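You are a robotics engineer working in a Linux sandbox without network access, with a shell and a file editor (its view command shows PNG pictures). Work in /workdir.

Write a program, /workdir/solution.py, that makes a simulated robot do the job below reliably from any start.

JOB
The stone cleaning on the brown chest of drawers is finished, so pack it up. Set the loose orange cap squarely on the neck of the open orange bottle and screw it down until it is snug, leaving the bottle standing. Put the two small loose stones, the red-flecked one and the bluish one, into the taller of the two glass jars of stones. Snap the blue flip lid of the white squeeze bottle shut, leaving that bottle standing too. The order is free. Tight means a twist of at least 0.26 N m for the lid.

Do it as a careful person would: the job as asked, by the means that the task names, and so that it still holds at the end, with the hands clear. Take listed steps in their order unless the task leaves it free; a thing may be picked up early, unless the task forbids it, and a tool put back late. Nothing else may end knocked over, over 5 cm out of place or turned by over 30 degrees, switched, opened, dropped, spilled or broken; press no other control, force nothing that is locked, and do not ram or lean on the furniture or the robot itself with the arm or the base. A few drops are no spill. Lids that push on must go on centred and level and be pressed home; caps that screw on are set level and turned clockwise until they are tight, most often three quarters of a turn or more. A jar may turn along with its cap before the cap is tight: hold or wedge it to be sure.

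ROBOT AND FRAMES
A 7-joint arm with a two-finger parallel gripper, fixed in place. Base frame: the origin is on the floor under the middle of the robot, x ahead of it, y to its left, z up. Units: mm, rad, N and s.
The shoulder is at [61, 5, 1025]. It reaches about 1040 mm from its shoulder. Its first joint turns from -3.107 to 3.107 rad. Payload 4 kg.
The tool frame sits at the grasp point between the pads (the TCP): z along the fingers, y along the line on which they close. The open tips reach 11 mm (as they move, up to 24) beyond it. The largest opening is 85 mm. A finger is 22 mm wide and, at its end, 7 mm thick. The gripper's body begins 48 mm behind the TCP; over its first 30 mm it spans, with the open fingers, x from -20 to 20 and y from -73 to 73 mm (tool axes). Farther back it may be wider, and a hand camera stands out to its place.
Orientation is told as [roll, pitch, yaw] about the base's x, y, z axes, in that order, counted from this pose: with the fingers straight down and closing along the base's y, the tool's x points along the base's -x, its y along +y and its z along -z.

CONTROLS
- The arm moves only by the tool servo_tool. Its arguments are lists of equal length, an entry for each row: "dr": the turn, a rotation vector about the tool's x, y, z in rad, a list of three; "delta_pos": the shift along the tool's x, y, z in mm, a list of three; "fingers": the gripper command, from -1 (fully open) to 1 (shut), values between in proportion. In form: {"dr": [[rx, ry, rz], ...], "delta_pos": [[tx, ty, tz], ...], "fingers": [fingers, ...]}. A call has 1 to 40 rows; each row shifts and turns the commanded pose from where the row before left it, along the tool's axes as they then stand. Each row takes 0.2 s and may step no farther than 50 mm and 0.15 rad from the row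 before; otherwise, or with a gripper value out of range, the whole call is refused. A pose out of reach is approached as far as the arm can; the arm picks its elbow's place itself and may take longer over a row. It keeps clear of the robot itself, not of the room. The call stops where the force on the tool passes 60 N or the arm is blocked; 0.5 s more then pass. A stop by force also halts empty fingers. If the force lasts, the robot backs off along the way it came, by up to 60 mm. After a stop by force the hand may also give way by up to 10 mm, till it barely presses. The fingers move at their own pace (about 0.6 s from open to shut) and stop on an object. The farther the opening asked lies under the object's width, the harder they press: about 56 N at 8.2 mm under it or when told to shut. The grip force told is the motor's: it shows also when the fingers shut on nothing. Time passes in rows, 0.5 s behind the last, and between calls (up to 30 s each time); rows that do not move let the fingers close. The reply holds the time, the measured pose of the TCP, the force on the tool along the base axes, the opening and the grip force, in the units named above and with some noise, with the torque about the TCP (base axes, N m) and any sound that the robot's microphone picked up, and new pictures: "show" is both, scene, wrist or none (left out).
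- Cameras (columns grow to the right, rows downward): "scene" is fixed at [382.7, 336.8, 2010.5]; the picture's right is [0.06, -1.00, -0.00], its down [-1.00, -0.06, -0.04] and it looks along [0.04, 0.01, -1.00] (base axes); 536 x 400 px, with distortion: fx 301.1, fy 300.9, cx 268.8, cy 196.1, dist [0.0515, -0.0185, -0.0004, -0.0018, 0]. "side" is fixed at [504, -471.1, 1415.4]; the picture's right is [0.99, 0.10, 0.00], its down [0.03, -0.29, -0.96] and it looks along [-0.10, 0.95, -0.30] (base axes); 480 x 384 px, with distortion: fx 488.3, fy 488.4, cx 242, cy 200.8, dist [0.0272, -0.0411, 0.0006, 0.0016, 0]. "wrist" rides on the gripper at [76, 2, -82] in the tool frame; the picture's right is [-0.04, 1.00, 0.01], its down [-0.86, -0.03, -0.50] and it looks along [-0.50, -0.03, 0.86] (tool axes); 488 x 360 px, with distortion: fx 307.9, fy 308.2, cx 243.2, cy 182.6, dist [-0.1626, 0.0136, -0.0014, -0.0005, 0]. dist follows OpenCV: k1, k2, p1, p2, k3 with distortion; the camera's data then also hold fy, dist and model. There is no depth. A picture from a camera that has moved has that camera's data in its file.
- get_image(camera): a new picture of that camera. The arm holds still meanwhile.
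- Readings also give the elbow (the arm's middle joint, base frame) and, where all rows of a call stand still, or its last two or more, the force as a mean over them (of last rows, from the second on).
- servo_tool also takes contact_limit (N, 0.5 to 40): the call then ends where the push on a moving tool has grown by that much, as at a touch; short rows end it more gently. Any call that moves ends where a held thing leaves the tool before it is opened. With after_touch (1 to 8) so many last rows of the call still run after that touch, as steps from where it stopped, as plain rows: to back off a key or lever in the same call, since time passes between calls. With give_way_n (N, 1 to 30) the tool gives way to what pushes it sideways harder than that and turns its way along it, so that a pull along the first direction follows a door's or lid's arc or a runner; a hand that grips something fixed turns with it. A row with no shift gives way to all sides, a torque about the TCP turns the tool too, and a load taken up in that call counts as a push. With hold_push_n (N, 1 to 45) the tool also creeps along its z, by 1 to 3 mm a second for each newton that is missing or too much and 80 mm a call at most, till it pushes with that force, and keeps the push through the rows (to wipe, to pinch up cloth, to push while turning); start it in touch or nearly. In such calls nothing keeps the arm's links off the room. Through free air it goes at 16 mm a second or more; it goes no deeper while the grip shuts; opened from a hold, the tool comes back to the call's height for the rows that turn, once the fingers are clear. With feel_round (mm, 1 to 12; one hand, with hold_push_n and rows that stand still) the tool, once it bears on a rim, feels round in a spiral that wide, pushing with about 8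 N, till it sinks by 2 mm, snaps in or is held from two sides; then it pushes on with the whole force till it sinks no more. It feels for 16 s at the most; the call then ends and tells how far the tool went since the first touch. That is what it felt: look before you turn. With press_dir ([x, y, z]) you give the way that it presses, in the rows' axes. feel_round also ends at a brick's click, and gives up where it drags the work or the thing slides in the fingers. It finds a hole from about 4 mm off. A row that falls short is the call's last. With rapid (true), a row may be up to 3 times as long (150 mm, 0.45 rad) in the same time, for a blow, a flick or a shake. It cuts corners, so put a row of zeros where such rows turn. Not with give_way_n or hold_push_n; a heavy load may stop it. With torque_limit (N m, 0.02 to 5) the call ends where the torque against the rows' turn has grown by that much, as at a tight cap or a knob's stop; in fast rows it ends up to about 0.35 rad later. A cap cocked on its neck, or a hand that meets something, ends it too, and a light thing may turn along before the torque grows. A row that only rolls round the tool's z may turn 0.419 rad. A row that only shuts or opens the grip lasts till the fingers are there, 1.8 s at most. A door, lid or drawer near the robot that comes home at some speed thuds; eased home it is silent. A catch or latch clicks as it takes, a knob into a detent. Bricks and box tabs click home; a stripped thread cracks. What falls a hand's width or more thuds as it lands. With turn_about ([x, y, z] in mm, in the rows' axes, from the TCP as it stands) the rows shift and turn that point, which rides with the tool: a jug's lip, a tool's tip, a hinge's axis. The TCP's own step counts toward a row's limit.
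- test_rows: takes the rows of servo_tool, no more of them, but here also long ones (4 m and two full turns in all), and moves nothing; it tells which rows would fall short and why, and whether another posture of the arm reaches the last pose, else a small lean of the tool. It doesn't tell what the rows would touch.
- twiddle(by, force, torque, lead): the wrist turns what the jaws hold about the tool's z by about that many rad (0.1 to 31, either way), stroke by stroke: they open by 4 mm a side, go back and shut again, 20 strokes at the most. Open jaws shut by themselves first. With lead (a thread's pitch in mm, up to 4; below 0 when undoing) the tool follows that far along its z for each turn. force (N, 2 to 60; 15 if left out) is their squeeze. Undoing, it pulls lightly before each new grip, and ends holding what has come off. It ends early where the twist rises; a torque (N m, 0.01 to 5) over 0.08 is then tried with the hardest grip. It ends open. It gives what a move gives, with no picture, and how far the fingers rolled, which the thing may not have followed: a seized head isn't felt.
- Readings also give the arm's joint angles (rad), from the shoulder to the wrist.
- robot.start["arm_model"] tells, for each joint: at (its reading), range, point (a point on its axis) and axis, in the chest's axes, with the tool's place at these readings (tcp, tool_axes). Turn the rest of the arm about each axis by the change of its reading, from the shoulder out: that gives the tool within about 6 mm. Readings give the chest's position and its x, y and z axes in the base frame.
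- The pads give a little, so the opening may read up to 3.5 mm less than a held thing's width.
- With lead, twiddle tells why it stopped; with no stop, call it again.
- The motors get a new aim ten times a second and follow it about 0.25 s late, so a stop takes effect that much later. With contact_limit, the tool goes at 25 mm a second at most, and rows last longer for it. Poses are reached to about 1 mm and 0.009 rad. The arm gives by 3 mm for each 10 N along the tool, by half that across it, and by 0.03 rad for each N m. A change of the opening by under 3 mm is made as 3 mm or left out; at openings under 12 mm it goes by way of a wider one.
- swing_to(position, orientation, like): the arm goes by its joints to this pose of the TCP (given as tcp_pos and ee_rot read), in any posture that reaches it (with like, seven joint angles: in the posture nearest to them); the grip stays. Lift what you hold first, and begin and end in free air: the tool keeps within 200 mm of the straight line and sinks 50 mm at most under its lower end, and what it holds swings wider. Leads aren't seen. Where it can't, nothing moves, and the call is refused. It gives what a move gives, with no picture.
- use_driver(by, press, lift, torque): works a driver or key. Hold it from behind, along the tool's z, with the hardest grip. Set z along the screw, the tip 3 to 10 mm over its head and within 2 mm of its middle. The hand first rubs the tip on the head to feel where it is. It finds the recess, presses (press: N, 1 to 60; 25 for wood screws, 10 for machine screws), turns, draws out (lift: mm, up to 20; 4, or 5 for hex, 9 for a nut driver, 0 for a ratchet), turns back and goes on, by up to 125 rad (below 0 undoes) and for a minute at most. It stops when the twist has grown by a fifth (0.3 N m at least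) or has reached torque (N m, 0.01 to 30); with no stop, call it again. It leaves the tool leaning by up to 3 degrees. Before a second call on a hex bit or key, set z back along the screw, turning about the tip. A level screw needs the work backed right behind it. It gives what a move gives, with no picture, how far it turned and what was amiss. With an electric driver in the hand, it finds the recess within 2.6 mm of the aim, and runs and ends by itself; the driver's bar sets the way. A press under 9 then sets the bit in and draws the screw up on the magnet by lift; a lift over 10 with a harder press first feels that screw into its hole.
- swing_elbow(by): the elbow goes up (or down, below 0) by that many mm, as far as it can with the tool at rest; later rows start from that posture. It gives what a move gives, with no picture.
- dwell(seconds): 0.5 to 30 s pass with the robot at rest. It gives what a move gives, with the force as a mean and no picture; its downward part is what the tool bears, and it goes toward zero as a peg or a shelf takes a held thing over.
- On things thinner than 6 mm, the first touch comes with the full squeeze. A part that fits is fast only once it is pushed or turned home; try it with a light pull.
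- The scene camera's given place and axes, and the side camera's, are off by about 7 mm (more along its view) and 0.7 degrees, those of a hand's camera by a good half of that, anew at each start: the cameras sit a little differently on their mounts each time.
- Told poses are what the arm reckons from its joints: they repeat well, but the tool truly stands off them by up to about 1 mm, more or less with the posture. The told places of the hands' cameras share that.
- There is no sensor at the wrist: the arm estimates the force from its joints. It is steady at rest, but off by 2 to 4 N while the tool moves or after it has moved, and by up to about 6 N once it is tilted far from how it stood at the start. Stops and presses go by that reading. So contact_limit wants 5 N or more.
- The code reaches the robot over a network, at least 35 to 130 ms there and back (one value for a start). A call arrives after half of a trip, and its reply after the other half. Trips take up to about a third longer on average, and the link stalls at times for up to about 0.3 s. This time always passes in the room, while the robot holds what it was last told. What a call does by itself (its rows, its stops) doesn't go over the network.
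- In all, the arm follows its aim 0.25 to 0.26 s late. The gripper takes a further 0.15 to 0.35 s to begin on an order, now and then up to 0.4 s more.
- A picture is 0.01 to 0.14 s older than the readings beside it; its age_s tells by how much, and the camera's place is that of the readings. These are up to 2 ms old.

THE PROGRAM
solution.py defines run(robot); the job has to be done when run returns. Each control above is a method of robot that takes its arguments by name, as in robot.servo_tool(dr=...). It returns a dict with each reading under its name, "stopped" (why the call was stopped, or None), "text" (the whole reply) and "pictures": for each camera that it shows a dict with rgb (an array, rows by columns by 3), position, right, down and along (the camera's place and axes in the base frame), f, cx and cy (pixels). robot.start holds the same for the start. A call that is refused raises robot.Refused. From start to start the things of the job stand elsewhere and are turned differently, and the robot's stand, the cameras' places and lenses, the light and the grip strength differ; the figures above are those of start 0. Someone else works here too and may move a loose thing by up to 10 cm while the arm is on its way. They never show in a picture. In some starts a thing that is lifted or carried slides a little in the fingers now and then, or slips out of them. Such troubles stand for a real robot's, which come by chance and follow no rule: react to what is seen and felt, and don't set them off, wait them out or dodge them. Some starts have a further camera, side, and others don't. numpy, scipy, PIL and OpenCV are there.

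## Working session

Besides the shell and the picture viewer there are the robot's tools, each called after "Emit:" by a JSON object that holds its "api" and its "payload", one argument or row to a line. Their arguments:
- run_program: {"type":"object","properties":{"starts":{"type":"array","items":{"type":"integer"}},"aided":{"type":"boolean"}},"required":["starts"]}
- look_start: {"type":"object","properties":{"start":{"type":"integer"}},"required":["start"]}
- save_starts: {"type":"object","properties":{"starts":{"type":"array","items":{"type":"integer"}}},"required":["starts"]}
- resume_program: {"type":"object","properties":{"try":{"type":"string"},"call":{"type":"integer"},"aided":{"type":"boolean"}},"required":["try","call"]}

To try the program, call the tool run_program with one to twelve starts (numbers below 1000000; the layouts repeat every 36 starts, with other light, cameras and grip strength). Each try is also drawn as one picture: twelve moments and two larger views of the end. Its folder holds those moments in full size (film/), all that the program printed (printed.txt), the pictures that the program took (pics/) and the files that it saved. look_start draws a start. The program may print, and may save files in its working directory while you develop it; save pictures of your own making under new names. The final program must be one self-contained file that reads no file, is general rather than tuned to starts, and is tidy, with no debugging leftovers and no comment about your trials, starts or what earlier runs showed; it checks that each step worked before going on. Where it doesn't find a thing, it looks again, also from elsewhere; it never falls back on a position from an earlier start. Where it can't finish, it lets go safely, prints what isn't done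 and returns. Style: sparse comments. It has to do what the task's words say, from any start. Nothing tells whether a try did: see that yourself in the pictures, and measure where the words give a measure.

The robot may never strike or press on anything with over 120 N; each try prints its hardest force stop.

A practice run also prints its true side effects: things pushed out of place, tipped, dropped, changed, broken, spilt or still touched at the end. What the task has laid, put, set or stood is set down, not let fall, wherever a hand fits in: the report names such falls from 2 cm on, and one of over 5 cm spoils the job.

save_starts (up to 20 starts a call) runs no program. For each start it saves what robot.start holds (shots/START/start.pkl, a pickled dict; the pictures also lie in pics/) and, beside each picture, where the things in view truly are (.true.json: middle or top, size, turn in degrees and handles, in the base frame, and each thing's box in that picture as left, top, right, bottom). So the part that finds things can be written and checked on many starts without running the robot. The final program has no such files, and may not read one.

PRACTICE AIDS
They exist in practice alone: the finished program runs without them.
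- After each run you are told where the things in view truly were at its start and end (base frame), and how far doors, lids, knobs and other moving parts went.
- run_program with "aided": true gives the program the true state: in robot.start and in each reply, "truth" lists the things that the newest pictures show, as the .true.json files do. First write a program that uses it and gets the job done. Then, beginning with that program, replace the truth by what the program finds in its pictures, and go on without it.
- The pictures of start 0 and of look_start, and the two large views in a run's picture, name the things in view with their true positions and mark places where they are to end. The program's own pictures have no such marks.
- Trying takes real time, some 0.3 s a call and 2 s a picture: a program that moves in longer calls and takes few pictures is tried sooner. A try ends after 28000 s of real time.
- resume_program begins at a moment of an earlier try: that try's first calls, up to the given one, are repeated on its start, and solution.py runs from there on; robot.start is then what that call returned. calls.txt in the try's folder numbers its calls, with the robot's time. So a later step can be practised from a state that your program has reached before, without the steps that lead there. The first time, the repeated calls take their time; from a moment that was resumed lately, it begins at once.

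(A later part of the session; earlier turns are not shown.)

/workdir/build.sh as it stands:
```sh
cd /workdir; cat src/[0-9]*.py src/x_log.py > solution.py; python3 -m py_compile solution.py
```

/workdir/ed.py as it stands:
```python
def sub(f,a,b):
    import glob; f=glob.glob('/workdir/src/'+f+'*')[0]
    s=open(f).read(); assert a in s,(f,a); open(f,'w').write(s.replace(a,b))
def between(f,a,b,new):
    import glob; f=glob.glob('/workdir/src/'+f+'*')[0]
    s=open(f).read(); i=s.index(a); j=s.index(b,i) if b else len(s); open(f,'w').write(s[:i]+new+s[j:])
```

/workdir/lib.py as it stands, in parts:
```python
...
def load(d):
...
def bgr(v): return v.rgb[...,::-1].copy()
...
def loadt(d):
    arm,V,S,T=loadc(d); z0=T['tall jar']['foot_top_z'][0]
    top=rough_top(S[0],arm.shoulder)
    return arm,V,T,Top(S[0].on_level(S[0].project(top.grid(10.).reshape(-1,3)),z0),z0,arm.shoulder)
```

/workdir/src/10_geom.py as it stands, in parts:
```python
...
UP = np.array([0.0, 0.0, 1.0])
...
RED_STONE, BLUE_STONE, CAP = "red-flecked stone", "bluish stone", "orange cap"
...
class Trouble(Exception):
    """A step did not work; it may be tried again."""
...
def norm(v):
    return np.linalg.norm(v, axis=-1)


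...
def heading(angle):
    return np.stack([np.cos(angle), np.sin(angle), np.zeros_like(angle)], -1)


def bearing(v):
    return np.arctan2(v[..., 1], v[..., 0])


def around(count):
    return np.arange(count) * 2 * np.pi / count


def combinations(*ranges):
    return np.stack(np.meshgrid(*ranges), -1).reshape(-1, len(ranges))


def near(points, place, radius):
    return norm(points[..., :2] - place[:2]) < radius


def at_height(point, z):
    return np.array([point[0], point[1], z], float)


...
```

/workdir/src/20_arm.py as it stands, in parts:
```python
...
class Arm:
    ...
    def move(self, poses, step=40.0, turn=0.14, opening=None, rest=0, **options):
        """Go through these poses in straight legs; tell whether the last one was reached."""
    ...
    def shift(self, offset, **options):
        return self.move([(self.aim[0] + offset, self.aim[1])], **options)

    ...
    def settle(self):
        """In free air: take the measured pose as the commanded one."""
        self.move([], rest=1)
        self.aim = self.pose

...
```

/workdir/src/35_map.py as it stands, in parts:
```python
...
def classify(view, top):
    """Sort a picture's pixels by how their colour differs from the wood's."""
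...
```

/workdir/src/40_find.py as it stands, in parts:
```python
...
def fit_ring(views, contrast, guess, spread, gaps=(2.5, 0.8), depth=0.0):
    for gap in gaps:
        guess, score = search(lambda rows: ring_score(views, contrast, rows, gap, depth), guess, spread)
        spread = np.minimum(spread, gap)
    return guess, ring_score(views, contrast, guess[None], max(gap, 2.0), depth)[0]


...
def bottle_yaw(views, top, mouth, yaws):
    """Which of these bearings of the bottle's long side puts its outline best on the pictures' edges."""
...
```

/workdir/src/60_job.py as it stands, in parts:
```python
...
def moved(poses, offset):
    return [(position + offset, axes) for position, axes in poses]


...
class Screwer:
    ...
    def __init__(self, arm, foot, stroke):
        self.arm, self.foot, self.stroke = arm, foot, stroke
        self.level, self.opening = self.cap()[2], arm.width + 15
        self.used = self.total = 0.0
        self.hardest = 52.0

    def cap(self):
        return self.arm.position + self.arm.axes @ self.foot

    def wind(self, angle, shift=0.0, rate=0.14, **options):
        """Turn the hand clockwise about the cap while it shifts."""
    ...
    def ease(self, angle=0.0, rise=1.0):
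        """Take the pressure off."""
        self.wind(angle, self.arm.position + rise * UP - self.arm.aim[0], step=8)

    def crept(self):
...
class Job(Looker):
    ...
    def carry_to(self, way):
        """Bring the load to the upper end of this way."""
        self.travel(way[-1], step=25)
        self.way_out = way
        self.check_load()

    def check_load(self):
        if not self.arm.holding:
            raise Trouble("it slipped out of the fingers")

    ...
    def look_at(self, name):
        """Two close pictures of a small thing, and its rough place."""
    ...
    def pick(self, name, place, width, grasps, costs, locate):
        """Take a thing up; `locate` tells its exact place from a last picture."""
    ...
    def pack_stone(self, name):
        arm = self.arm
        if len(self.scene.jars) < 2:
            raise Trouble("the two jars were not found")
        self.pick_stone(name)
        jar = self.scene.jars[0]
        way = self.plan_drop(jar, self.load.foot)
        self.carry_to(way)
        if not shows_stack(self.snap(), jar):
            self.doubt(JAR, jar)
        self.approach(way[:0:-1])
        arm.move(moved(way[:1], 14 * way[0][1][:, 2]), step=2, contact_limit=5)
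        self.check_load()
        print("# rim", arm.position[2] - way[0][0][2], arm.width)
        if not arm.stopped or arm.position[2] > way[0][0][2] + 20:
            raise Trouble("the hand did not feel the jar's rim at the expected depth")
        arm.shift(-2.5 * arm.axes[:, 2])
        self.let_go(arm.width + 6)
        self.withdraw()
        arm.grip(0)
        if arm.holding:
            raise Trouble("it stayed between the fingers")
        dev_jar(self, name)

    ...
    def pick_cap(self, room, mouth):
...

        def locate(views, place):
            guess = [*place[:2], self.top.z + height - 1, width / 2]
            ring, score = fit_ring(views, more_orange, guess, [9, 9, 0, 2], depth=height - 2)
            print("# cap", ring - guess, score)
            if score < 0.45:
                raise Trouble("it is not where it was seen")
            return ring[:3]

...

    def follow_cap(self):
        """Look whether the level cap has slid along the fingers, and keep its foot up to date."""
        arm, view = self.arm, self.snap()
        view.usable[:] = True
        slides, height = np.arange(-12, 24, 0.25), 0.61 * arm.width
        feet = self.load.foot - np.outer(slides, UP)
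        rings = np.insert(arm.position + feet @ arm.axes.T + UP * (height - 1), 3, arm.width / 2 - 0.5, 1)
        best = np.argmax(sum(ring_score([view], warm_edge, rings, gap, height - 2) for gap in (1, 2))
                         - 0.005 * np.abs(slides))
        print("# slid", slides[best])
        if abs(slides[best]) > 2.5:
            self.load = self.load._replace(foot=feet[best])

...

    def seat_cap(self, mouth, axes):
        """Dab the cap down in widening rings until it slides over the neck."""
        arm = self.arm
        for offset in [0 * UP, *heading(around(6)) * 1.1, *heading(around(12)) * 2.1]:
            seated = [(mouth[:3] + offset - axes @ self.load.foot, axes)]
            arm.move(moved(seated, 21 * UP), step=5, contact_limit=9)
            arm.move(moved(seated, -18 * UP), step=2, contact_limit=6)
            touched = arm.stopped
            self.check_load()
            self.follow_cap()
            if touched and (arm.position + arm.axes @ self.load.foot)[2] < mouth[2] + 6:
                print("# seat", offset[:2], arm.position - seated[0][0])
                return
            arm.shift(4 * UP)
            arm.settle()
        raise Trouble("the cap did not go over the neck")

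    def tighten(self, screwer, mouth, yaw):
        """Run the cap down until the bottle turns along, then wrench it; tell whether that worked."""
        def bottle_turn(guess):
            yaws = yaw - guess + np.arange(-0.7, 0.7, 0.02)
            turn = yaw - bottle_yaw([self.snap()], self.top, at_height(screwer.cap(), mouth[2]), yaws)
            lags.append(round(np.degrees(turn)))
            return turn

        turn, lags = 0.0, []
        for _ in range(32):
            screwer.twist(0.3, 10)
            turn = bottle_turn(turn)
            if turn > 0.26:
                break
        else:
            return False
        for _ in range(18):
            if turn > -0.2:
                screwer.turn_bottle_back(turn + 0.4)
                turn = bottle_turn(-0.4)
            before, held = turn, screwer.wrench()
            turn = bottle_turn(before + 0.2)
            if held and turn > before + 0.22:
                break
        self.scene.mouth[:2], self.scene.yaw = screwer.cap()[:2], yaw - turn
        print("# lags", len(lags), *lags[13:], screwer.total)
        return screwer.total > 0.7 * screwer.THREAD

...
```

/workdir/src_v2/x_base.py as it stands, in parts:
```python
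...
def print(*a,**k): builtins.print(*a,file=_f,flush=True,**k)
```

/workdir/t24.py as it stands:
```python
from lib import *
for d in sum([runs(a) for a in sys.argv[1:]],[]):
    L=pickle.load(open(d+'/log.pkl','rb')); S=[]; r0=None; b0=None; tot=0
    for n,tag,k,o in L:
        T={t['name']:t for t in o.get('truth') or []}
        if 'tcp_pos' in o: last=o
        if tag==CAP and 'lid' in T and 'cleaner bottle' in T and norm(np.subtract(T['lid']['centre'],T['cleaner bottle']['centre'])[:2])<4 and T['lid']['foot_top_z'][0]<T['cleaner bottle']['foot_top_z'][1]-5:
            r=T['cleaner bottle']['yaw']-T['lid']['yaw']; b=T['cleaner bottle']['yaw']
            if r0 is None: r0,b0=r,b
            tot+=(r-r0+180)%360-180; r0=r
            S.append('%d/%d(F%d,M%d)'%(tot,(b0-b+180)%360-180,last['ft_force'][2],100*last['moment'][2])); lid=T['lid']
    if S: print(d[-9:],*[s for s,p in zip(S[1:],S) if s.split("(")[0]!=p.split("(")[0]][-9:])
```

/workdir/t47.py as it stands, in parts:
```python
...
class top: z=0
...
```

```bash
cd /workdir && cat ed.py && python3 - <<'E'
from ed import *
between('60','    def seat_cap(self, mouth, axes):','    def tighten(','''    def seat_cap(self, mouth, axes):
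        """Dab the cap down ever farther from the aim until it slides over the neck."""
        arm, rim = self.arm, mouth[2] + 15
        offsets = combinations(range(-4, 5), range(-4, 5)) @ heading(bearing(axes[:, 0]) + around(6)[:2]) * 1.1
        for offset in sorted(offsets, key=lambda offset: norm(offset) + 0.3 * abs(offset @ axes[:, 1]))[:29]:
            on_rim = [(at_height(mouth, rim) + offset - axes @ self.load.foot, axes)]
            arm.move(moved(on_rim, 6 * UP), step=5, contact_limit=9)
            arm.move(moved(on_rim, -33 * UP), step=2, contact_limit=6)
            self.check_load()
            sunk = on_rim[0][0][2] - arm.position[2]
            if arm.stopped and sunk > 9:
                print("# seat", offset[:2], sunk, rim - mouth[2])
                return
            if sunk > 3:  # the cap has slid along the fingers
                self.load = self.load._replace(foot=self.load.foot + UP * sunk / axes[2, 2])
            else:
                rim -= sunk
            if not arm.stopped:
                break
            arm.shift(4 * UP)
            arm.settle()
        raise Trouble("the cap did not go over the neck")

''')
between('60','        def locate(views, place):\n            guess = [*place[:2], self.top.z + height - 1','    def follow_cap','''        def locate(pictures, place):
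            guess = [*place[:2], self.top.z + height - 1, width / 2]
            ring, score = fit_ring(pictures, more_orange, guess, [9, 9, 0, 2], depth=height - 2)
            print("# cap", ring - guess, score)
            if score < 0.45:
                raise Trouble("it is not where it was seen")
            if pictures is not views and near(ring, place, 5):
                ring, _ = fit_ring(views + 2 * pictures, more_orange, guess, [5, 5, 6, 2], depth=height - 2)
            return at_height(ring, self.top.z)

        views, place = self.look_at(CAP)
        costs = np.array([22 * abs(pitch) + 4 / strokes[pitch] for pitch in grasps[:, 1]])
        self.pick(CAP, locate(views, place), width, grasps, costs, locate)

''')
sub('60','''        self.level, self.opening = self.cap()[2], arm.width + 15
''','''        self.axis = arm.aim[0] + arm.aim[1] @ foot
        self.level, self.opening = self.cap()[2], arm.width + 15
''')
sub('60','''        """Take the pressure off."""
        self.wind(angle, self.arm.position + rise * UP - self.arm.aim[0], step=8)
''','''        """Take the pressure off, and bring the cap back over the place where it was seated."""
        position, axes = self.arm.aim
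        self.wind(angle, at_height(self.axis - axes @ self.foot, self.arm.position[2] + rise) - position, step=8)
''')
sub('60','''        self.check_load()
        print("# rim", arm.position[2] - way[0][0][2], arm.width)
''','''        print("# rim", arm.position[2] - way[0][0][2], arm.width)
''')
E
grep -n "def pack_stone" -A26 src/60_job.py; cat src/10_geom.py src/27_room.py
```

```text
def sub(f,a,b):
    import glob; f=glob.glob('/workdir/src/'+f+'*')[0]
    s=open(f).read(); assert a in s,(f,a); open(f,'w').write(s.replace(a,b))
def between(f,a,b,new):
    import glob; f=glob.glob('/workdir/src/'+f+'*')[0]
    s=open(f).read(); i=s.index(a); j=s.index(b,i) if b else len(s); open(f,'w').write(s[:i]+new+s[j:])
330:    def pack_stone(self, name):
331-        arm = self.arm
332-        if len(self.scene.jars) < 2:
333-            raise Trouble("the two jars were not found")
334-        self.pick_stone(name)
335-        jar = self.scene.jars[0]
336-        way = self.plan_drop(jar, self.load.foot)
337-        self.carry_to(way)
338-        if not shows_stack(self.snap(), jar):
339-            self.doubt(JAR, jar)
340-        self.approach(way[:0:-1])
341-        arm.move(moved(way[:1], 14 * way[0][1][:, 2]), step=2, contact_limit=5)
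342-        print("# rim", arm.position[2] - way[0][0][2], arm.width)
343-        if not arm.stopped or arm.position[2] > way[0][0][2] + 20:
344-            raise Trouble("the hand did not feel the jar's rim at the expected depth")
345-        arm.shift(-2.5 * arm.axes[:, 2])
346-        self.let_go(arm.width + 6)
347-        self.withdraw()
348-        arm.grip(0)
349-        if arm.holding:
350-            raise Trouble("it stayed between the fingers")
351-        dev_jar(self, name)
352-
353-    # ------------------------------------------------------------ the cap
354-
355-    def plan_turns(self, room, mouth, pitch, foot):
356-        """The pose that seats the cap at the start of the longest free clockwise stroke, and that stroke."""
"""Cap the orange bottle, put the two loose stones into the tall jar and snap the flip lid shut."""
import collections
import functools
import itertools

import cv2
import numpy as np
from scipy import ndimage, optimize
from scipy.spatial.transform import Rotation

UP = np.array([0.0, 0.0, 1.0])
DOWN = np.diag([-1.0, 1.0, -1.0])
OPEN = 85.0
MAST = np.array([-68.0, 177.0])  # the post on the robot's own base
JAR_HEIGHTS = 4.13, 3.45  # of the tall and the short jar, in radii
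RED_STONE, BLUE_STONE, CAP = "red-flecked stone", "bluish stone", "orange cap"
JAR, BOTTLE, LID = "tall jar", "orange bottle", "flip lid"


class Trouble(Exception):
    """A step did not work; it may be tried again."""


# ---------------------------------------------------------------- geometry

def norm(v):
    return np.linalg.norm(v, axis=-1)


def unit(v):
    v = np.asarray(v, float)
    return v / np.maximum(norm(v), 1e-9)[..., None]


def rot(vector):
    return cv2.Rodrigues(np.asarray(vector, float))[0]


def rotvec(matrix):
    return Rotation.from_matrix(matrix).as_rotvec()


def wrap(angle):
    return (angle + np.pi) % (2 * np.pi) - np.pi


def heading(angle):
    return np.stack([np.cos(angle), np.sin(angle), np.zeros_like(angle)], -1)


def bearing(v):
    return np.arctan2(v[..., 1], v[..., 0])


def around(count):
    return np.arange(count) * 2 * np.pi / count


def combinations(*ranges):
    return np.stack(np.meshgrid(*ranges), -1).reshape(-1, len(ranges))


def near(points, place, radius):
    return norm(points[..., :2] - place[:2]) < radius


def at_height(point, z):
    return np.array([point[0], point[1], z], float)


def tool_axes(yaw, pitch=0.0, roll=0.0):
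    """Fingers down, the hand camera towards `yaw`; a positive pitch swings the tips that way."""
    angles = np.stack(np.broadcast_arrays(yaw + np.pi, pitch + np.pi, roll), -1)
    return Rotation.from_euler("ZYX", angles).as_matrix()


def tip_reach(width):
    """How far the finger tips lie beyond the TCP at this opening."""
    return np.sqrt(57.5 ** 2 - (width / 2 - 5.7) ** 2) - 33.2


def finger_boxes(width):
    tip, y = tip_reach(width), width / 2
    boxes = [((-11, 11), (y, y + 7.5), (tip - 38, tip)),
             ((-19.5, 19.5), (y, y + 16), (tip - 58, tip - 38)),
             ((-14, 14), (y, y + 31), (tip - 70, tip - 50)),
             ((-19.5, 19.5), (0.3 * y, y + 14), (-75, tip - 56)),
             ((-14, 14), (y, 52 + 0.5 * y), (-70, tip - 72)),
             ((-14, 14), (0, 62 + 0.25 * y), (-95, tip - 88))]
    return boxes + [(xs, (-ys[1], -ys[0]), zs) for xs, ys, zs in boxes]


def box_points(box, step):
    axes = [np.linspace(lo, hi, int(np.ceil((hi - lo) / step)) + 1) for lo, hi in box]
    grid = np.stack(np.meshgrid(*axes, indexing="ij"), -1)
    shell = np.ones(grid.shape[:3], bool)
    shell[1:-1, 1:-1, 1:-1] = False
    return grid[shell]


@functools.cache
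def hand_points(width):
    """Points on the surface of the fingers, the hand's fittings and the wrist, in the tool frame."""
    fittings = [((62, 103), (-21, 21), (-112, -70)), ((40, 62), (-15, 15), (-122, -95)),
                ((-57, -38), (-21, 21), (-120, -76)), ((40, 82), (-46, 46), (-162, -133))]
    tube = [heading(around(14)) * (39 if z > -250 else 48) + UP * z for z in range(-85, -370, -25)]
    return np.vstack([box_points(b, 22) for b in finger_boxes(width) + fittings] + tube)


class View:
    """A picture with its camera; the columns of `axes` are right, down and along."""

    def __init__(self, picture):
        self.rgb = np.ascontiguousarray(picture["rgb"], np.uint8)
        self.told_eye = np.array(picture["position"], float)
        self.told_axes = Rotation.from_matrix(
            np.column_stack([picture["right"], picture["down"], picture["along"]])).as_matrix()
        self.eye, self.axes = self.told_eye, self.told_axes
        self.focal = np.array([picture["f"], picture.get("fy", picture["f"])], float)
        self.centre = np.array([picture["cx"], picture["cy"]], float)
        self.dist = np.array(picture.get("dist", np.zeros(5)), float)
        self.size = np.array(self.rgb.shape[1::-1])
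        self.usable = np.ones(self.rgb.shape[:2], bool)

    def correct(self, mount):
        self.eye = self.told_eye + self.told_axes @ mount[:3]
        self.axes = self.told_axes @ rot(mount[3:])

    def distort(self, x, y):
        k1, k2, p1, p2, k3 = self.dist
        r2 = np.minimum(x * x + y * y, 3.0)
        gain = 1 + r2 * (k1 + r2 * (k2 + r2 * k3))
        return (x * gain + 2 * p1 * x * y + p2 * (r2 + 2 * x * x),
                y * gain + 2 * p2 * x * y + p1 * (r2 + 2 * y * y))

    def project(self, points):
        local = (np.asarray(points) - self.eye) @ self.axes
        depth = np.maximum(local[..., 2], 1e-3)
        x, y = local[..., 0] / depth, local[..., 1] / depth
        pixels = np.stack(self.distort(x, y), -1) * self.focal + self.centre
        return np.where((x * x + y * y < 1.9)[..., None], pixels, -1e3)

    def rays(self, pixels):
        """Directions of these pixels in the camera's own axes."""
        seen = (np.asarray(pixels, float) - self.centre) / self.focal
        flat = seen.copy()
        for _ in range(25):
            flat = np.clip(flat + seen - np.stack(self.distort(flat[..., 0], flat[..., 1]), -1), -2, 2)
        return unit(np.concatenate([flat, np.ones_like(flat[..., :1])], -1))

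    def on_level(self, pixels, z):
        rays = self.rays(pixels) @ self.axes.T
        return self.eye + rays * ((z - self.eye[2]) / np.minimum(rays[..., 2:], -1e-3))

    def sample(self, image, points):
        """The image's values where these points show; 0 outside of it."""
        pixels = self.project(points).astype(np.float32)
        grid = pixels.reshape(-1, pixels.shape[-2] if pixels.ndim > 1 else 1, 2)
        values = cv2.remap(np.asarray(image, np.float32), grid, None, cv2.INTER_LINEAR)
        return values.reshape(pixels.shape[:-1] + image.shape[2:])

    def sees(self, points):
        return self.sample(self.usable, points) > 0.99

    def cover(self, points):
        """Mask of the convex outline of these points."""
        mask = np.zeros(self.rgb.shape[:2], np.uint8)
        pixels = self.project(points)
        pixels = pixels[pixels[:, 0] > -999]
        if len(pixels):
            cv2.fillConvexPoly(mask, cv2.convexHull(np.round(pixels).astype(np.int32)), 1)
        return mask > 0

    def mask_fingers(self, position, axes, width):
        for box in finger_boxes(width):
            grown = [(lo - 5, hi + 5) for lo, hi in box]
            self.usable &= ~self.cover(position + box_points(grown, 10) @ axes.T)


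class Room:
    """Distances to the robot's mast, to the two walls of the chest's corner and to whatever stands on it."""

    CELL = 4.0

    def __init__(self, top, heights):
        """`heights` gives, for points of the top, how high above them things reach."""
        self.top = top
        self.low = np.array([-top.half[0] - 220, -top.half[1] - 220, -30.0])
        high = np.array([top.half[0] + 40, top.half[1] + 40, 500.0])
        x, y, z = (np.arange(lo, hi, self.CELL) for lo, hi in zip(self.low, high))
        local = np.stack(np.meshgrid(x, y, [0.0], indexing="ij"), -1)[:, :, 0]
        grid = top.point(local)
        level = heights(grid)
        level = np.where(level > 0, level, -25.0)
        level[np.any(local[..., :2] > top.half + 10, -1) | near(grid, MAST, 40)] = np.inf
        self.distance = (ndimage.distance_transform_edt(z > level[..., None]).astype(np.float32) - 0.5) * self.CELL

    def gaps(self, positions, axes, body):
        """The body's least distance from anything, for each of these poses."""
        turns = self.top.axes.T @ axes / self.CELL
        starts = (self.top.local(positions) - self.low) / self.CELL
        parts = ((turns[i:i + 500] @ body.T + starts[i:i + 500, :, None]).swapaxes(0, 1)
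                 for i in range(0, max(len(starts), 1), 500))
        return np.concatenate([ndimage.map_coordinates(self.distance, cells, order=1, mode="nearest").min(1)
                               for cells in parts])

    def clearance(self, poses, body):
        return self.gaps(*map(np.array, zip(*poses)), body).min()


def ceiling(top, points):
    """How high anything on the chest may reach: the picture at the wall is taller than the rest."""
    return np.where(top.local(points)[..., 1] > top.half[1] - 110, 0.41, 0.35) * top.z * top.holds(points, -30)
```

```bash
cd /workdir && grep -c "on_rim" src/60_job.py && python3 - <<'E'
from ed import *
sub('60','''        if not arm.stopped or arm.position[2] > way[0][0][2] + 20:
''','''        if not arm.stopped or arm.holding and arm.position[2] > way[0][0][2] + 20:
''')
E
sh build.sh && python3 -c "import solution" && grep -n "def pick_cap" -A26 src/60_job.py
```

```text
4
364:    def pick_cap(self, room, mouth):
365-        """Take the cap with a lean of the tool that also lets it turn on the bottle."""
366-        width, height = 2 * mouth[3] + 6.5, 1.45 * mouth[3]
367-        strokes = {pitch: self.plan_turns(room, mouth, pitch, foot_in_hand(tool_axes(0, pitch), width, 6))[1]
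368-                   for pitch in np.arange(-12, 17) * 0.05}
369-        grasps = combinations(around(144), [pitch for pitch in strokes if strokes[pitch] > 0.7], [0], [0], [6])
370-        if not len(grasps):
371-            raise Trouble("the hand has no room at the bottle")
372-
373-        def locate(pictures, place):
374-            guess = [*place[:2], self.top.z + height - 1, width / 2]
375-            ring, score = fit_ring(pictures, more_orange, guess, [9, 9, 0, 2], depth=height - 2)
376-            print("# cap", ring - guess, score)
377-            if score < 0.45:
378-                raise Trouble("it is not where it was seen")
379-            if pictures is not views and near(ring, place, 5):
380-                ring, _ = fit_ring(views + 2 * pictures, more_orange, guess, [5, 5, 6, 2], depth=height - 2)
381-            return at_height(ring, self.top.z)
382-
383-        views, place = self.look_at(CAP)
384-        costs = np.array([22 * abs(pitch) + 4 / strokes[pitch] for pitch in grasps[:, 1]])
385-        self.pick(CAP, locate(views, place), width, grasps, costs, locate)
386-
387-    def follow_cap(self):
388-        """Look whether the level cap has slid along the fingers, and keep its foot up to date."""
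389-        arm, view = self.arm, self.snap()
390-        view.usable[:] = True
```

Emit:
{"api": "run_program", "payload": {
  "starts": [9,12,18,40,2,5],
  "aided": true
}}

```text
start 9: the program ran to its end; ended at 419 s after 206 calls; force stops 0; side effects: none; picture: runs/023_start9/film.png
truly, at the start (base frame, mm): cleaner bottle middle [309.0, 334.0, 885.0], turned -26.0 degrees; jasper stone middle [375.0, 216.0, 777.0], turned -155.0 degrees; tall jar middle [458.0, 313.0, 879.0], turned 168.0 degrees; sodalite stone middle [423.0, 418.0, 777.0], turned 80.0 degrees; cream cleanser flip lid middle [416.0, -66.0, 991.0], turned to 103.9 degrees (shut 0.0, open 150.0); field stone middle [459.0, 315.0, 917.0], turned -70.0 degrees; field stone middle [455.0, 311.0, 890.0], turned -35.0 degrees; field stone middle [460.0, 313.0, 864.0], turned -122.0 degrees; field stone middle [453.0, 314.0, 837.0], turned 176.0 degrees; field stone middle [425.0, 99.0, 864.0], turned 12.0 degrees; field stone middle [457.0, 312.0, 811.0], turned 164.0 degrees
truly, at the end (base frame, mm): cleaner bottle middle [307.0, 332.0, 885.0], turned -27.0 degrees; jasper stone middle [467.0, 303.0, 940.0], turned 67.0 degrees; tall jar middle [458.0, 313.0, 879.0], turned 168.0 degrees; sodalite stone middle [437.0, 347.0, 783.0], turned -146.0 degrees; cream cleanser flip lid middle [417.0, -37.0, 976.0], turned to -0.0 degrees (shut 0.0, open 150.0); cream cleanser middle [417.0, -38.0, 869.0], turned 179.0 degrees; field stone middle [425.0, 99.0, 864.0], turned 12.0 degrees; field stone middle [425.0, 100.0, 837.0], turned 145.0 degrees; short jar middle [426.0, 101.0, 848.0], turned 124.0 degrees; field stone middle [426.0, 103.0, 811.0], turned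 -36.0 degrees; baseball glove middle [467.0, -209.0, 844.0], turned 179.0 degrees; mounted sketch middle [587.0, 160.0, 914.0], turned -90.0 degrees; field stone middle [427.0, 101.0, 784.0], turned 150.0 degrees; model car middle [568.0, -41.0, 778.0], turned 179.0 degrees; lid middle [307.0, 332.0, 994.0], turned 4.0 degrees; field stone middle [459.0, 314.0, 917.0], turned -70.0 degrees
truly, parts that move: cream cleanser flip lid turns from 0 (shut) to 150 (open) degrees: 103.9 at the start, -0 to 103.9 on the way, -0 at the end; corner chest top drawer slides from 0 (shut) to 284 (open) mm: 0 at the start, 0 to 0 on the way, 0 at the end

start 12: the program ran to its end; ended at 721 s after 364 calls; force stops 0; side effects: none; picture: runs/023_start12/film.png
truly, at the start (base frame, mm): cleaner bottle middle [505.0, 375.0, 883.0], turned -86.0 degrees; jasper stone middle [364.0, 362.0, 774.0], turned -128.0 degrees; tall jar middle [342.0, 522.0, 877.0], turned -100.0 degrees; sodalite stone middle [423.0, 435.0, 774.0], turned 48.0 degrees; cream cleanser flip lid middle [764.0, 491.0, 980.0], turned to 148.3 degrees (shut 0.0, open 150.0)
truly, at the end (base frame, mm): cleaner bottle middle [507.0, 373.0, 883.0], turned -85.0 degrees; jasper stone middle [350.0, 562.0, 781.0], turned -121.0 degrees; tall jar middle [342.0, 522.0, 877.0], turned -100.0 degrees; sodalite stone middle [325.0, 557.0, 780.0], turned 158.0 degrees; cream cleanser flip lid middle [724.0, 488.0, 976.0], turned to -0.0 degrees (shut 0.0, open 150.0); field stone middle [341.0, 522.0, 915.0], turned 21.0 degrees; field stone middle [344.0, 518.0, 889.0], turned 57.0 degrees; field stone middle [342.0, 523.0, 862.0], turned -30.0 degrees; lid middle [507.0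, 373.0, 994.0], turned -66.0 degrees; field stone middle [342.0, 516.0, 835.0], turned -92.0 degrees; mounted sketch middle [474.0, 640.0, 917.0], turned 7.0 degrees; field stone middle [343.0, 520.0, 808.0], turned -104.0 degrees; sock rabbit middle [199.0, 577.0, 885.0], turned -63.0 degrees; field stone middle [343.0, 522.0, 781.0], turned 122.0 degrees; field stone middle [578.0, 491.0, 862.0], turned 131.0 degrees; short jar middle [575.0, 490.0, 846.0], turned -117.0 degrees
truly, parts that move: cream cleanser flip lid turns from 0 (shut) to 150 (open) degrees: 148.3 at the start, -0 to 148.3 on the way, -0 at the end; piano key c eight slides from 0 (shut) to 10 (open) mm: -0 at the start, -0 to -0 on the way, -0 at the end; corner chest top drawer slides from 0 (shut) to 288 (open) mm: 0 at the start, 0 to 0 on the way, 0 at the end
red-flecked stone: it is not where it was seen
red-flecked stone: it is not where it was seen
red-flecked stone: it is not where it was seen
red-flecked stone: it is not where it was seen
red-flecked stone: it is not where it was seen

start 18: the program ran to its end; ended at 412 s after 235 calls; force stops 0; side effects: none; picture: runs/023_start18/film.png
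truly, at the start (base frame, mm): cleaner bottle middle [607.0, 341.0, 854.0], turned 0.0 degrees; jasper stone middle [370.0, 361.0, 748.0], turned -180.0 degrees; tall jar middle [452.0, 461.0, 848.0], turned -101.0 degrees; sodalite stone middle [499.0, 359.0, 748.0], turned -6.0 degrees; cream cleanser flip lid middle [845.0, 439.0, 948.0], turned to 115.5 degrees (shut 0.0, open 150.0); wooden urn middle [278.0, 357.0, 825.0], turned -114.0 degrees; sock rabbit middle [319.0, 545.0, 854.0], turned -36.0 degrees; field stone middle [450.0, 463.0, 885.0], turned 21.0 degrees
truly, at the end (base frame, mm): cleaner bottle middle [607.0, 342.0, 854.0], turned -5.0 degrees; jasper stone middle [446.0, 458.0, 909.0], turned -162.0 degrees; tall jar middle [452.0, 461.0, 848.0], turned -101.0 degrees; sodalite stone middle [447.0, 498.0, 754.0], turned 173.0 degrees; cream cleanser flip lid middle [815.0, 438.0, 935.0], turned to -0.0 degrees (shut 0.0, open 150.0); lid middle [607.0, 342.0, 962.0], turned 5.0 degrees; cream cleanser middle [815.0, 438.0, 834.0], turned -89.0 degrees; field stone middle [653.0, 464.0, 833.0], turned 149.0 degrees; field stone middle [653.0, 463.0, 807.0], turned -78.0 degrees; short jar middle [651.0, 463.0, 817.0], turned -100.0 degrees; field stone middle [650.0, 462.0, 781.0], turned 100.0 degrees; field stone middle [650.0, 464.0, 755.0], turned -74.0 degrees; baseball glove middle [981.0, 496.0, 814.0], turned -89.0 degrees; mounted sketch middle [582.0, 607.0, 881.0], turned 7.0 degrees; model car middle [811.0, 587.0, 749.0], turned -89.0 degrees; field stone middle [448.0, 460.0, 885.0], turned 22.0 degrees
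truly, parts that move: cream cleanser flip lid turns from 0 (shut) to 150 (open) degrees: 115.5 at the start, -0 to 115.5 on the way, -0 at the end; piano key c eight slides from 0 (shut) to 9 (open) mm: -0 at the start, -0 to -0 on the way, -0 at the end; piano key a sharp seven slides from 0 (shut) to 9 (open) mm: -0 at the start, -0 to -0 on the way, -0 at the end; corner chest top drawer slides from 0 (shut) to 280 (open) mm: 0 at the start, 0 to 0 on the way, 0 at the end

start 40: the program ran to its end; ended at 524 s after 294 calls; force stops 0; side effects: floor cleaner was pushed out of place; picture: runs/023_start40/film.png
truly, at the start (base frame, mm): cleaner bottle middle [387.0, 639.0, 995.0], turned 158.0 degrees; jasper stone middle [421.0, 458.0, 873.0], turned 108.0 degrees; tall jar middle [534.0, 467.0, 988.0], turned -167.0 degrees; sodalite stone middle [507.0, 573.0, 873.0], turned -5.0 degrees; cream cleanser flip lid middle [454.0, 56.0, 1096.0], turned to 145.3 degrees (shut 0.0, open 150.0); cream cleanser middle [457.0, 99.0, 974.0], turned 176.0 degrees; field stone middle [514.0, 287.0, 971.0], turned 82.0 degrees; baseball glove middle [505.0, -98.0, 947.0], turned 176.0 degrees; field stone middle [512.0, 287.0, 941.0], turned -145.0 degrees; short jar middle [511.0, 288.0, 953.0], turned -166.0 degrees; model car middle [628.0, 87.0, 874.0], turned 176.0 degrees; field stone middle [509.0, 289.0, 911.0], turned 34.0 degrees; field stone middle [511.0, 290.0, 881.0], turned -140.0 degrees; lid middle [397.0, 293.0, 875.0], turned 173.0 degrees; mounted sketch middle [703.0, 328.0, 1032.0], turned -93.0 degrees; field stone middle [535.0, 469.0, 1031.0], turned -45.0 degrees
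truly, at the end (base frame, mm): cleaner bottle middle [385.0, 638.0, 995.0], turned 121.0 degrees; jasper stone middle [580.0, 466.0, 982.0], turned -87.0 degrees; tall jar middle [534.0, 467.0, 988.0], turned -167.0 degrees; sodalite stone middle [498.0, 496.0, 880.0], turned -129.0 degrees; cream cleanser flip lid middle [457.0, 99.0, 1091.0], turned to -0.0 degrees (shut 0.0, open 150.0); cream cleanser middle [457.0, 99.0, 974.0], turned 176.0 degrees; field stone middle [514.0, 287.0, 971.0], turned 82.0 degrees; field stone middle [512.0, 287.0, 941.0], turned -145.0 degrees; short jar middle [511.0, 288.0, 953.0], turned -166.0 degrees; baseball glove middle [505.0, -98.0, 947.0], turned 176.0 degrees; field stone middle [509.0, 289.0, 911.0], turned 34.0 degrees; field stone middle [511.0, 290.0, 881.0], turned -140.0 degrees; model car middle [628.0, 87.0, 874.0], turned 176.0 degrees; mounted sketch middle [703.0, 328.0, 1032.0], turned -93.0 degrees; field stone middle [535.0, 469.0, 1031.0], turned -46.0 degrees; field stone middle [532.0, 463.0, 1001.0], turned -9.0 degrees
truly, parts that move: cream cleanser flip lid turns from 0 (shut) to 150 (open) degrees: 145.3 at the start, -0 to 145.3 on the way, -0 at the end; corner chest top drawer slides from 0 (shut) to 322 (open) mm: 0 at the start, 0 to 0 on the way, 0 at the end

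start 2: the program ran to its end; ended at 417 s after 196 calls; force stops 0; side effects: none; picture: runs/023_start2/film.png
truly, at the start (base frame, mm): cleaner bottle middle [533.0, 107.0, 987.0], turned -146.0 degrees; jasper stone middle [708.0, 152.0, 865.0], turned 38.0 degrees; tall jar middle [703.0, 55.0, 980.0], turned 143.0 degrees; sodalite stone middle [607.0, 188.0, 865.0], turned -70.0 degrees; cream cleanser flip lid middle [380.0, -248.0, 1088.0], turned to 119.1 degrees (shut 0.0, open 150.0); lid middle [433.0, -6.0, 867.0], turned 137.0 degrees; cream cleanser middle [402.0, -222.0, 962.0], turned 139.0 degrees; field stone middle [530.0, -173.0, 963.0], turned 57.0 degrees; field stone middle [529.0, -172.0, 933.0], turned -170.0 degrees; short jar middle [529.0, -171.0, 945.0], turned 169.0 degrees; field stone middle [527.0, -169.0, 903.0], turned 9.0 degrees; field stone middle [529.0, -169.0, 873.0], turned -165.0 degrees; field stone middle [706.0, 56.0, 1023.0], turned -95.0 degrees; field stone middle [699.0, 54.0, 993.0], turned -60.0 degrees; field stone middle [706.0, 53.0, 963.0], turned -147.0 degrees; field stone middle [698.0, 58.0, 933.0], turned 152.0 degrees
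truly, at the end (base frame, mm): cleaner bottle middle [533.0, 105.0, 987.0], turned -147.0 degrees; jasper stone middle [671.0, 22.0, 872.0], turned 148.0 degrees; tall jar middle [703.0, 55.0, 980.0], turned 143.0 degrees; sodalite stone middle [659.0, 56.0, 872.0], turned -116.0 degrees; cream cleanser flip lid middle [403.0, -221.0, 1075.0], turned to -0.0 degrees (shut 0.0, open 150.0); cream cleanser middle [402.0, -222.0, 962.0], turned 139.0 degrees; field stone middle [530.0, -173.0, 963.0], turned 57.0 degrees; field stone middle [529.0, -172.0, 933.0], turned -170.0 degrees; short jar middle [529.0, -171.0, 945.0], turned 169.0 degrees; field stone middle [527.0, -169.0, 903.0], turned 9.0 degrees; lid middle [533.0, 105.0, 1111.0], turned 70.0 degrees; baseball glove middle [323.0, -408.0, 936.0], turned 139.0 degrees; field stone middle [529.0, -169.0, 873.0], turned -165.0 degrees; model car middle [532.0, -334.0, 867.0], turned 139.0 degrees; mounted sketch middle [739.0, -159.0, 1012.0], turned -137.0 degrees; field stone middle [706.0, 56.0, 1023.0], turned -95.0 degrees
truly, parts that move: cream cleanser flip lid turns from 0 (shut) to 150 (open) degrees: 119.1 at the start, 0 to 119.1 on the way, -0 at the end; corner chest top drawer slides from 0 (shut) to 321 (open) mm: 0 at the start, 0 to 0 on the way, 0 at the end

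start 5: the program ran to its end; ended at 416 s after 207 calls; force stops 0; side effects: none; picture: runs/023_start5/film.png
truly, at the start (base frame, mm): cleaner bottle middle [393.0, 326.0, 879.0], turned -41.0 degrees; jasper stone middle [361.0, 476.0, 771.0], turned -147.0 degrees; tall jar middle [524.0, 361.0, 873.0], turned 167.0 degrees; sodalite stone middle [516.0, 499.0, 770.0], turned 59.0 degrees; cream cleanser flip lid middle [436.0, -46.0, 953.0], turned to 141.0 degrees (shut 0.0, open 150.0); cream cleanser middle [440.0, -12.0, 852.0], turned 174.0 degrees; field stone middle [478.0, 123.0, 858.0], turned 82.0 degrees; field stone middle [476.0, 124.0, 831.0], turned -145.0 degrees; short jar middle [476.0, 125.0, 842.0], turned -166.0 degrees; field stone middle [474.0, 125.0, 805.0], turned 34.0 degrees; baseball glove middle [476.0, -189.0, 837.0], turned 174.0 degrees; lid middle [340.0, 142.0, 772.0], turned 170.0 degrees; field stone middle [476.0, 126.0, 778.0], turned -140.0 degrees
truly, at the end (base frame, mm): cleaner bottle middle [393.0, 328.0, 879.0], turned -41.0 degrees; jasper stone middle [504.0, 395.0, 775.0], turned -168.0 degrees; tall jar middle [524.0, 361.0, 873.0], turned 167.0 degrees; sodalite stone middle [535.0, 372.0, 937.0], turned 100.0 degrees; cream cleanser flip lid middle [440.0, -11.0, 948.0], turned to -0.0 degrees (shut 0.0, open 150.0); cream cleanser middle [440.0, -12.0, 852.0], turned 174.0 degrees; field stone middle [478.0, 123.0, 858.0], turned 82.0 degrees; field stone middle [476.0, 124.0, 831.0], turned -145.0 degrees; short jar middle [476.0, 125.0, 842.0], turned -166.0 degrees; field stone middle [474.0, 125.0, 805.0], turned 34.0 degrees; baseball glove middle [476.0, -189.0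, 837.0], turned 174.0 degrees; field stone middle [476.0, 126.0, 778.0], turned -140.0 degrees; lid middle [393.0, 328.0, 990.0], turned -11.0 degrees; model car middle [592.0, -28.0, 772.0], turned 174.0 degrees; mounted sketch middle [649.0, 258.0, 899.0], turned -87.0 degrees; field stone middle [528.0, 360.0, 912.0], turned -70.0 degrees
truly, parts that move: cream cleanser flip lid turns from 0 (shut) to 150 (open) degrees: 141 at the start, -0 to 141 on the way, -0 at the end; corner chest top drawer slides from 0 (shut) to 287 (open) mm: 0 at the start, 0 to 0 on the way, 0 at the end; piano key c eight slides from 0 (shut) to 10 (open) mm: -0 at the start, -0 to -0 on the way, -0 at the end
```

```bash
cd /workdir && python3 t24.py 023; for s in 40 12; do echo == $s; grep -v '^# \[\|^# urn' runs/023_start$s/out.txt | cut -c1-200; done; grep -h "seat\|slid\|lags\|# tw" runs/023_start{9,18,2,5}/out.txt
```

```text
23_start2 206/0(F10,M4) 223/0(F10,M14) 240/0(F10,M6) 251/6(F9,M12) 253/21(F11,M12) 253/-21(F-7,M2) 256/-7(F51,M36) 256/-1(F0,M26) 256/1(F1,M19)
23_start5 240/0(F12,M1) 257/0(F11,M10) 270/4(F12,M11) 271/4(F12,M3) 270/21(F9,M5) 271/21(F-10,M-4) 270/-22(F-9,M9) 270/-7(F45,M49) 270/0(F1,M10)
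23_start9 240/0(F9,M-12) 258/0(F9,M-3) 270/5(F9,M8) 270/22(F11,M17) 270/-23(F-8,M-3) 271/-23(F-3,M-4) 270/-22(F44,M1) 270/-6(F50,M21) 270/1(F-3,M-7)
3_start12 238/0(F10,M-8) 255/0(F11,M1) 269/3(F10,M8) 270/20(F11,M15) 270/-24(F-10,M2) 269/-24(F25,M1) 269/-8(F44,M16) 270/-2(F1,M-18) 269/-1(F0,M-11)
3_start18 256/1(F8,M8) 270/4(F9,M18) 270/21(F10,M17) 269/-23(F-9,M5) 270/-23(F-3,M28) 269/-23(F4,M28) 270/-7(F32,M19) 270/-1(F-3,M18) 270/5(F-7,M23)
3_start40 227/-29(F-2,M21) 228/-29(F-2,M8) 227/-29(F13,M55) 236/-21(F26,M42) 237/-16(F-1,M17) 244/5(F0,M13) 245/11(F-1,M22) 244/11(F-1,M32) 248/37(F-1,M64)
== 40
@ z 0.5 [542. 220.] {'red': 2, 'blu': 3, 'ora': 0, 'fli': 37, 'tal': 0}
# mouth 0.7760901462660011
@ err orange b [0.52 0.54]
# cap [ 2.71 -3.94  0.    0.17] 0.688232421875
@ err orange c [ 1.4  -0.13]
# plan 59.947330952188956 [5.28 0.55 0.   0.   6.  ] 21.3 [ 1.05  0.66  0.    1.6   0.52  1.21 -2.32]
# give 0
# cap [-0.36 -0.36 -0.   -0.31] 0.8047494386371813
@ err orange c [ 0.98 -0.3 ]
# width 42.0
# slid 5.5
# mouth close 40 [-0.22 -0.1 ] 0.7835975881045905
# seat [ 0.14 -1.09] 19.5 18.743486893651834
@ bottle [387.0, 639.0, 995.0] 158.0 0 cap [387.0, 639.0, 1122.0] -14.0 0
# lags 17 -47 -48 -50 1 4.799999999999999
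# tw 23:5 26:10 -2:20 28:18 27:25 0:28 27:12 30:31 1:24 30:33 26:35 -1:15 26:8 27:17 0:14 37:67 36:65 2:24 -2:59 sunk -1.0 G 48.2
@ bottle [385.0, 638.0, 995.0] 121.0 0 cap [385.0, 638.0, 1119.0] 44.0 0
# stone 0.91
@ err red-flec [1.47 2.15]
# plan 52 [ 2.79 -0.4   0.    0.    4.  ] 26.7 [1.12 0.75 0.   1.34 0.46 1.06 1.45]
# give 0
# stone 0.99
@ err red-flec [0.09 1.46]
# width 34.3
# drop (np.float64(0.2), np.float32(81.454094))
# jar 0.24975222
# rim 6.75557936698101 25.2
@ JAR k1.12 [ 33.  32. -64.] to [array([ 33.,  32., -64.])] stack [(-1, 1, 0), (1, -4, 0), (1, 1, 0), (-3, -6, 0), (1, -2, 0), (1, 0, 0)]
# stone 1.0
@ err bluish s [2.53 0.65]
# plan 52 [ 1.13  0.08 -0.1   0.    2.2 ] 0.3 [0.94 1.14 0.   0.43 0.08 1.47 0.18]
# plan 43 [ 1.13  0.16 -0.15 -5.    1.3 ] 1.8 [0.96 1.04 0.   0.67 0.13 1.25 0.13]
# give 0
# stone 1.0
@ err bluish s [2.52 0.31]
# width 34.3
# drop (np.float64(0.30000000000000004), np.float32(55.08315))
# jar 0.2518731
# rim 3.759089617606378 34.3
@ JAR k1.12 [ -46.   -5. -166.] to [array([ 33.,  32., -64.]), array([ -46.,   -5., -166.])] stack [(-1, 2, 0), (1, -4, 0), (1, 1, 0), (-3, -6, 0), (1, -2, 0), (1, 0, 0)]
# lid [ 457.81   98.24 1086.53   21.02   -1.65    2.48] 0.7578558822739307
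# flap 0.0 19.80085975380962 14
# lid close [-0.04  0.26] 0.6246721495231452
# press [ 0.   0.7 -3.2] [ -0.28  -0.85 -16.  ] [-3.2  0.7 22.9] click
@ lid -0.0 [457.0, 99.0, 974.0] 176.0 0
orange cap: done
red-flecked stone: done
bluish stone: done
flip lid: done
== 12
@ z 0.75 [481. 195.] {'red': 1, 'blu': 2, 'ora': 1, 'fli': 34, 'tal': 0}
# mouth 0.7914325306495814
@ err orange b [ 0.68 -0.35]
# cap [ 1.95  1.82  0.   -0.38] 0.7424965858459472
@ err orange c [ 0.77 -0.58]
# plan 55.910350883082714 [ 4.93 -0.15  0.    0.    6.  ] 16.0 [ 0.52  1.27  0.    0.45 -0.15  1.37 -1.85]
# give 0
# cap [-0.19 -1.09 -0.   -0.41] 0.8541976928710937
@ err orange c [ 0.39 -0.84]
# width 37.4
# slid -0.75
# mouth close 20 [-0.18  0.46] 0.7802026837331113
# seat [0. 0.] 15.508299300090698 15.0
@ bottle [505.0, 374.0, 883.0] -86.0 0 cap [505.0, 374.0, 997.0] -156.0 0
# lags 19 0 1 5 22 -23 0 5.399999999999999
# tw 46:-4 44:16 1:-17 sunk 2.7 G 82.6
@ bottle [507.0, 373.0, 883.0] -85.0 0 cap [507.0, 373.0, 994.0] -66.0 0
# stone 0.46
red-flecked stone: it is not where it was seen
@ z 0.75 [481. 195.] {'red': 2, 'blu': 2, 'ora': 1, 'fli': 34, 'tal': 1}
# stone 0.46
red-flecked stone: it is not where it was seen
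@ z 0.75 [481. 195.] {'red': 1, 'blu': 2, 'ora': 3, 'fli': 34, 'tal': 1}
# stone 0.46
red-flecked stone: it is not where it was seen
@ z 0.75 [481. 195.] {'red': 1, 'blu': 2, 'ora': 1, 'fli': 34, 'tal': 0}
# stone 1.0
@ err bluish s [0.81 1.92]
# plan 48 [4.71 0.   0.   0.   4.  ] 6.2 [ 0.88  0.87  0.    1.37 -0.    0.9  -2.45]
# plan 39 [ 3.4   0.08 -0.05  0.    3.1 ] 7.6 [ 0.83  0.89  0.    1.32 -0.1   0.98  2.63]
# give 0
# stone 1.0
@ err bluish s [0.01 1.91]
# width 28.0
# drop (np.float64(0.0), np.float32(26.402565))
# jar 0.22104853
# rim -0.8291521232522427 26.9
@ JAR k1.00 [-8.  7. 12.] to [array([-8.,  7., 12.])] stack [(-1, 2, 0), (1, -4, 0), (1, 2, 0), (-3, -4, 0), (1, -1, 0), (1, 0, 0)]
# lid [725.09 487.66 971.69  19.35   0.08   2.52] 0.8401584755492598
# flap 0.8999999999999999 17.214932743214227 14
# lid close [0.25 0.51] 0.9621788112381682
# press [-0.5 -0.1 -3.7] [ -0.13  -0.64 -12.  ] [-2.5  1.   8.8] click
@ lid -0.0 [724.0, 488.0, 867.0] -85.0 0
# stone 0.37
red-flecked stone: it is not where it was seen
@ z 0.75 [481. 195.] {'red': 1, 'ora': 1, 'fli': 2, 'tal': 0}
# stone 0.39
red-flecked stone: it is not where it was seen
@ z 0.75 [481. 195.] {'red': 1, 'ora': 2, 'fli': 2, 'tal': 1}
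# stone 0.51
@ err red-flec [-5.51 -4.61]
# plan 48 [5.41 0.   0.   0.   4.  ] 30.2 [ 0.88  0.7   0.    1.77 -0.    0.67 -1.75]
# give 0
# stone 0.99
@ err red-flec [ 0.2  -1.61]
# width 31.8
# drop (np.float64(0.0), np.float32(23.352))
# jar 0.2769522
# rim 1.398188035474277 31.8
@ JAR k1.00 [  22.   34. -148.] to [array([  22.,   34., -148.]), array([  -3.,   39., -149.])] stack [(-1, 0, 0), (0, -4, 0), (0, 1, 0), (-2, -6, 0), (0, -2, 0), (1, 0, 0)]
orange cap: done
red-flecked stone: done
bluish stone: done
flip lid: done
# slid 3.25
# seat [-0.78 -0.78] 15.799999999999955 15.573307489577928
# lags 19 -1 -1 3 22 -23 3 5.399999999999999
# tw 51:-2 50:21 -3:-5 sunk 2.9 G 80.3
# slid -1.25
# seat [0. 0.] 16.710973476427398 15.0
# lags 19 1 2 5 22 -24 6 5.399999999999999
# tw 34:2 32:18 -3:17 -7:23 sunk -0.6 G 39.7
# slid -0.75
# seat [0. 0.] 15.62799506243482 15.0
# lags 18 1 7 19 -19 1 5.099999999999999
# tw 51:-6 51:35 0:23 sunk 2.7 G 88.1
# slid -0.25
# seat [-0.95 -0.55] 16.799999999999955 15.566176795261072
# lags 19 -1 0 3 21 -21 0 5.399999999999998
# tw 50:10 45:48 1:10 sunk 5.2 G 39.7
```

```bash
cd /workdir
cat mont.py; cat > t51.py <<'E'
from lib import *
d='/workdir/runs/023_start40'
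arm,V,T,top=loadt(d)
C=[v for v in V if v.tag==CAP and 38<v.width<46 and 'lid' in v.T and v.T['lid']['centre'][2]<v.T['cleaner bottle']['foot_top_z'][1]+3 and v.T['lid']['centre'][2]>top.z+100]
print(len(C)); ims=[]
for v in C:
    classify(v,top); b=v.T['cleaner bottle']; y=np.radians(b['yaw']); m=at_height(v.T['lid']['centre'],b['foot_top_z'][1]-15)
    e=[bottle_yaw([v],top,m,y+o+np.arange(-.7,.7,.02))-y-o for o in (0,np.pi/2)]
    print(b['yaw'],b['size'],np.degrees(e).round(),v.T['lid']['yaw'])
    ims.append(cv2.resize(bgr(v),None,fx=.65,fy=.65))
while len(ims)%5: ims.append(ims[0]*0)
cv2.imwrite('v1.png',np.vstack([np.hstack(ims[i:i+5]) for i in range(0,len(ims),5)]))
E
python3 t51.py
```

```text
import cv2,numpy as np,sys
def montage(ims,cols,out,labels=None):
    h=max(i.shape[0] for i in ims);w=max(i.shape[1] for i in ims)
    rows=(len(ims)+cols-1)//cols
    M=np.zeros((rows*h,cols*w,3),np.uint8)
    for k,i in enumerate(ims):
        if i.ndim==2:i=np.dstack([i]*3)
        y,x=k//cols*h,k%cols*w
        M[y:y+i.shape[0],x:x+i.shape[1]]=i
        if labels is not None:
            cv2.putText(M,str(labels[k]),(x+3,y+14),0,0.5,(0,0,0),3);cv2.putText(M,str(labels[k]),(x+3,y+14),0,0.5,(0,255,255),1)
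    cv2.imwrite(out,M)
if __name__=='__main__':
    out,cols,sc=sys.argv[1],int(sys.argv[2]),float(sys.argv[3])
    fs=sys.argv[4:]
    montage([cv2.resize(cv2.imread(f),None,fx=sc,fy=sc,interpolation=cv2.INTER_CUBIC if sc>1 else cv2.INTER_AREA) for f in fs],cols,out,[f.replace('/pics','')[-22:-4] for f in fs])
18
158.0 [107.0, 66.0, 266.0] [ -1. -40.] -14.0
158.0 [107.0, 66.0, 266.0] [-1. 39.] -31.0
158.0 [107.0, 66.0, 266.0] [  5. -40.] -48.0
157.0 [107.0, 66.0, 266.0] [ 5. 39.] -65.0
157.0 [107.0, 66.0, 266.0] [-1. 39.] -82.0
156.0 [107.0, 66.0, 266.0] [ 5. 39.] -100.0
156.0 [107.0, 66.0, 266.0] [ 3. 39.] -116.0
156.0 [107.0, 66.0, 266.0] [ -1. -40.] -134.0
155.0 [107.0, 66.0, 266.0] [  1. -15.] -150.0
154.0 [107.0, 66.0, 266.0] [ 2. 39.] -168.0
154.0 [107.0, 66.0, 266.0] [ -1. -40.] 176.0
-167.0 [107.0, 66.0, 266.0] [ 5. 39.] -145.0
-171.0 [107.0, 66.0, 266.0] [ 2. 39.] -174.0
-171.0 [107.0, 66.0, 266.0] [  6. -40.] 159.0
-173.0 [107.0, 66.0, 266.0] [ 36. -40.] 131.0
168.0 [107.0, 66.0, 266.0] [-8.  1.] 102.0
147.0 [107.0, 66.0, 266.0] [-18.  39.] 74.0
121.0 [107.0, 66.0, 266.0] [ 39. -40.] 44.0
```

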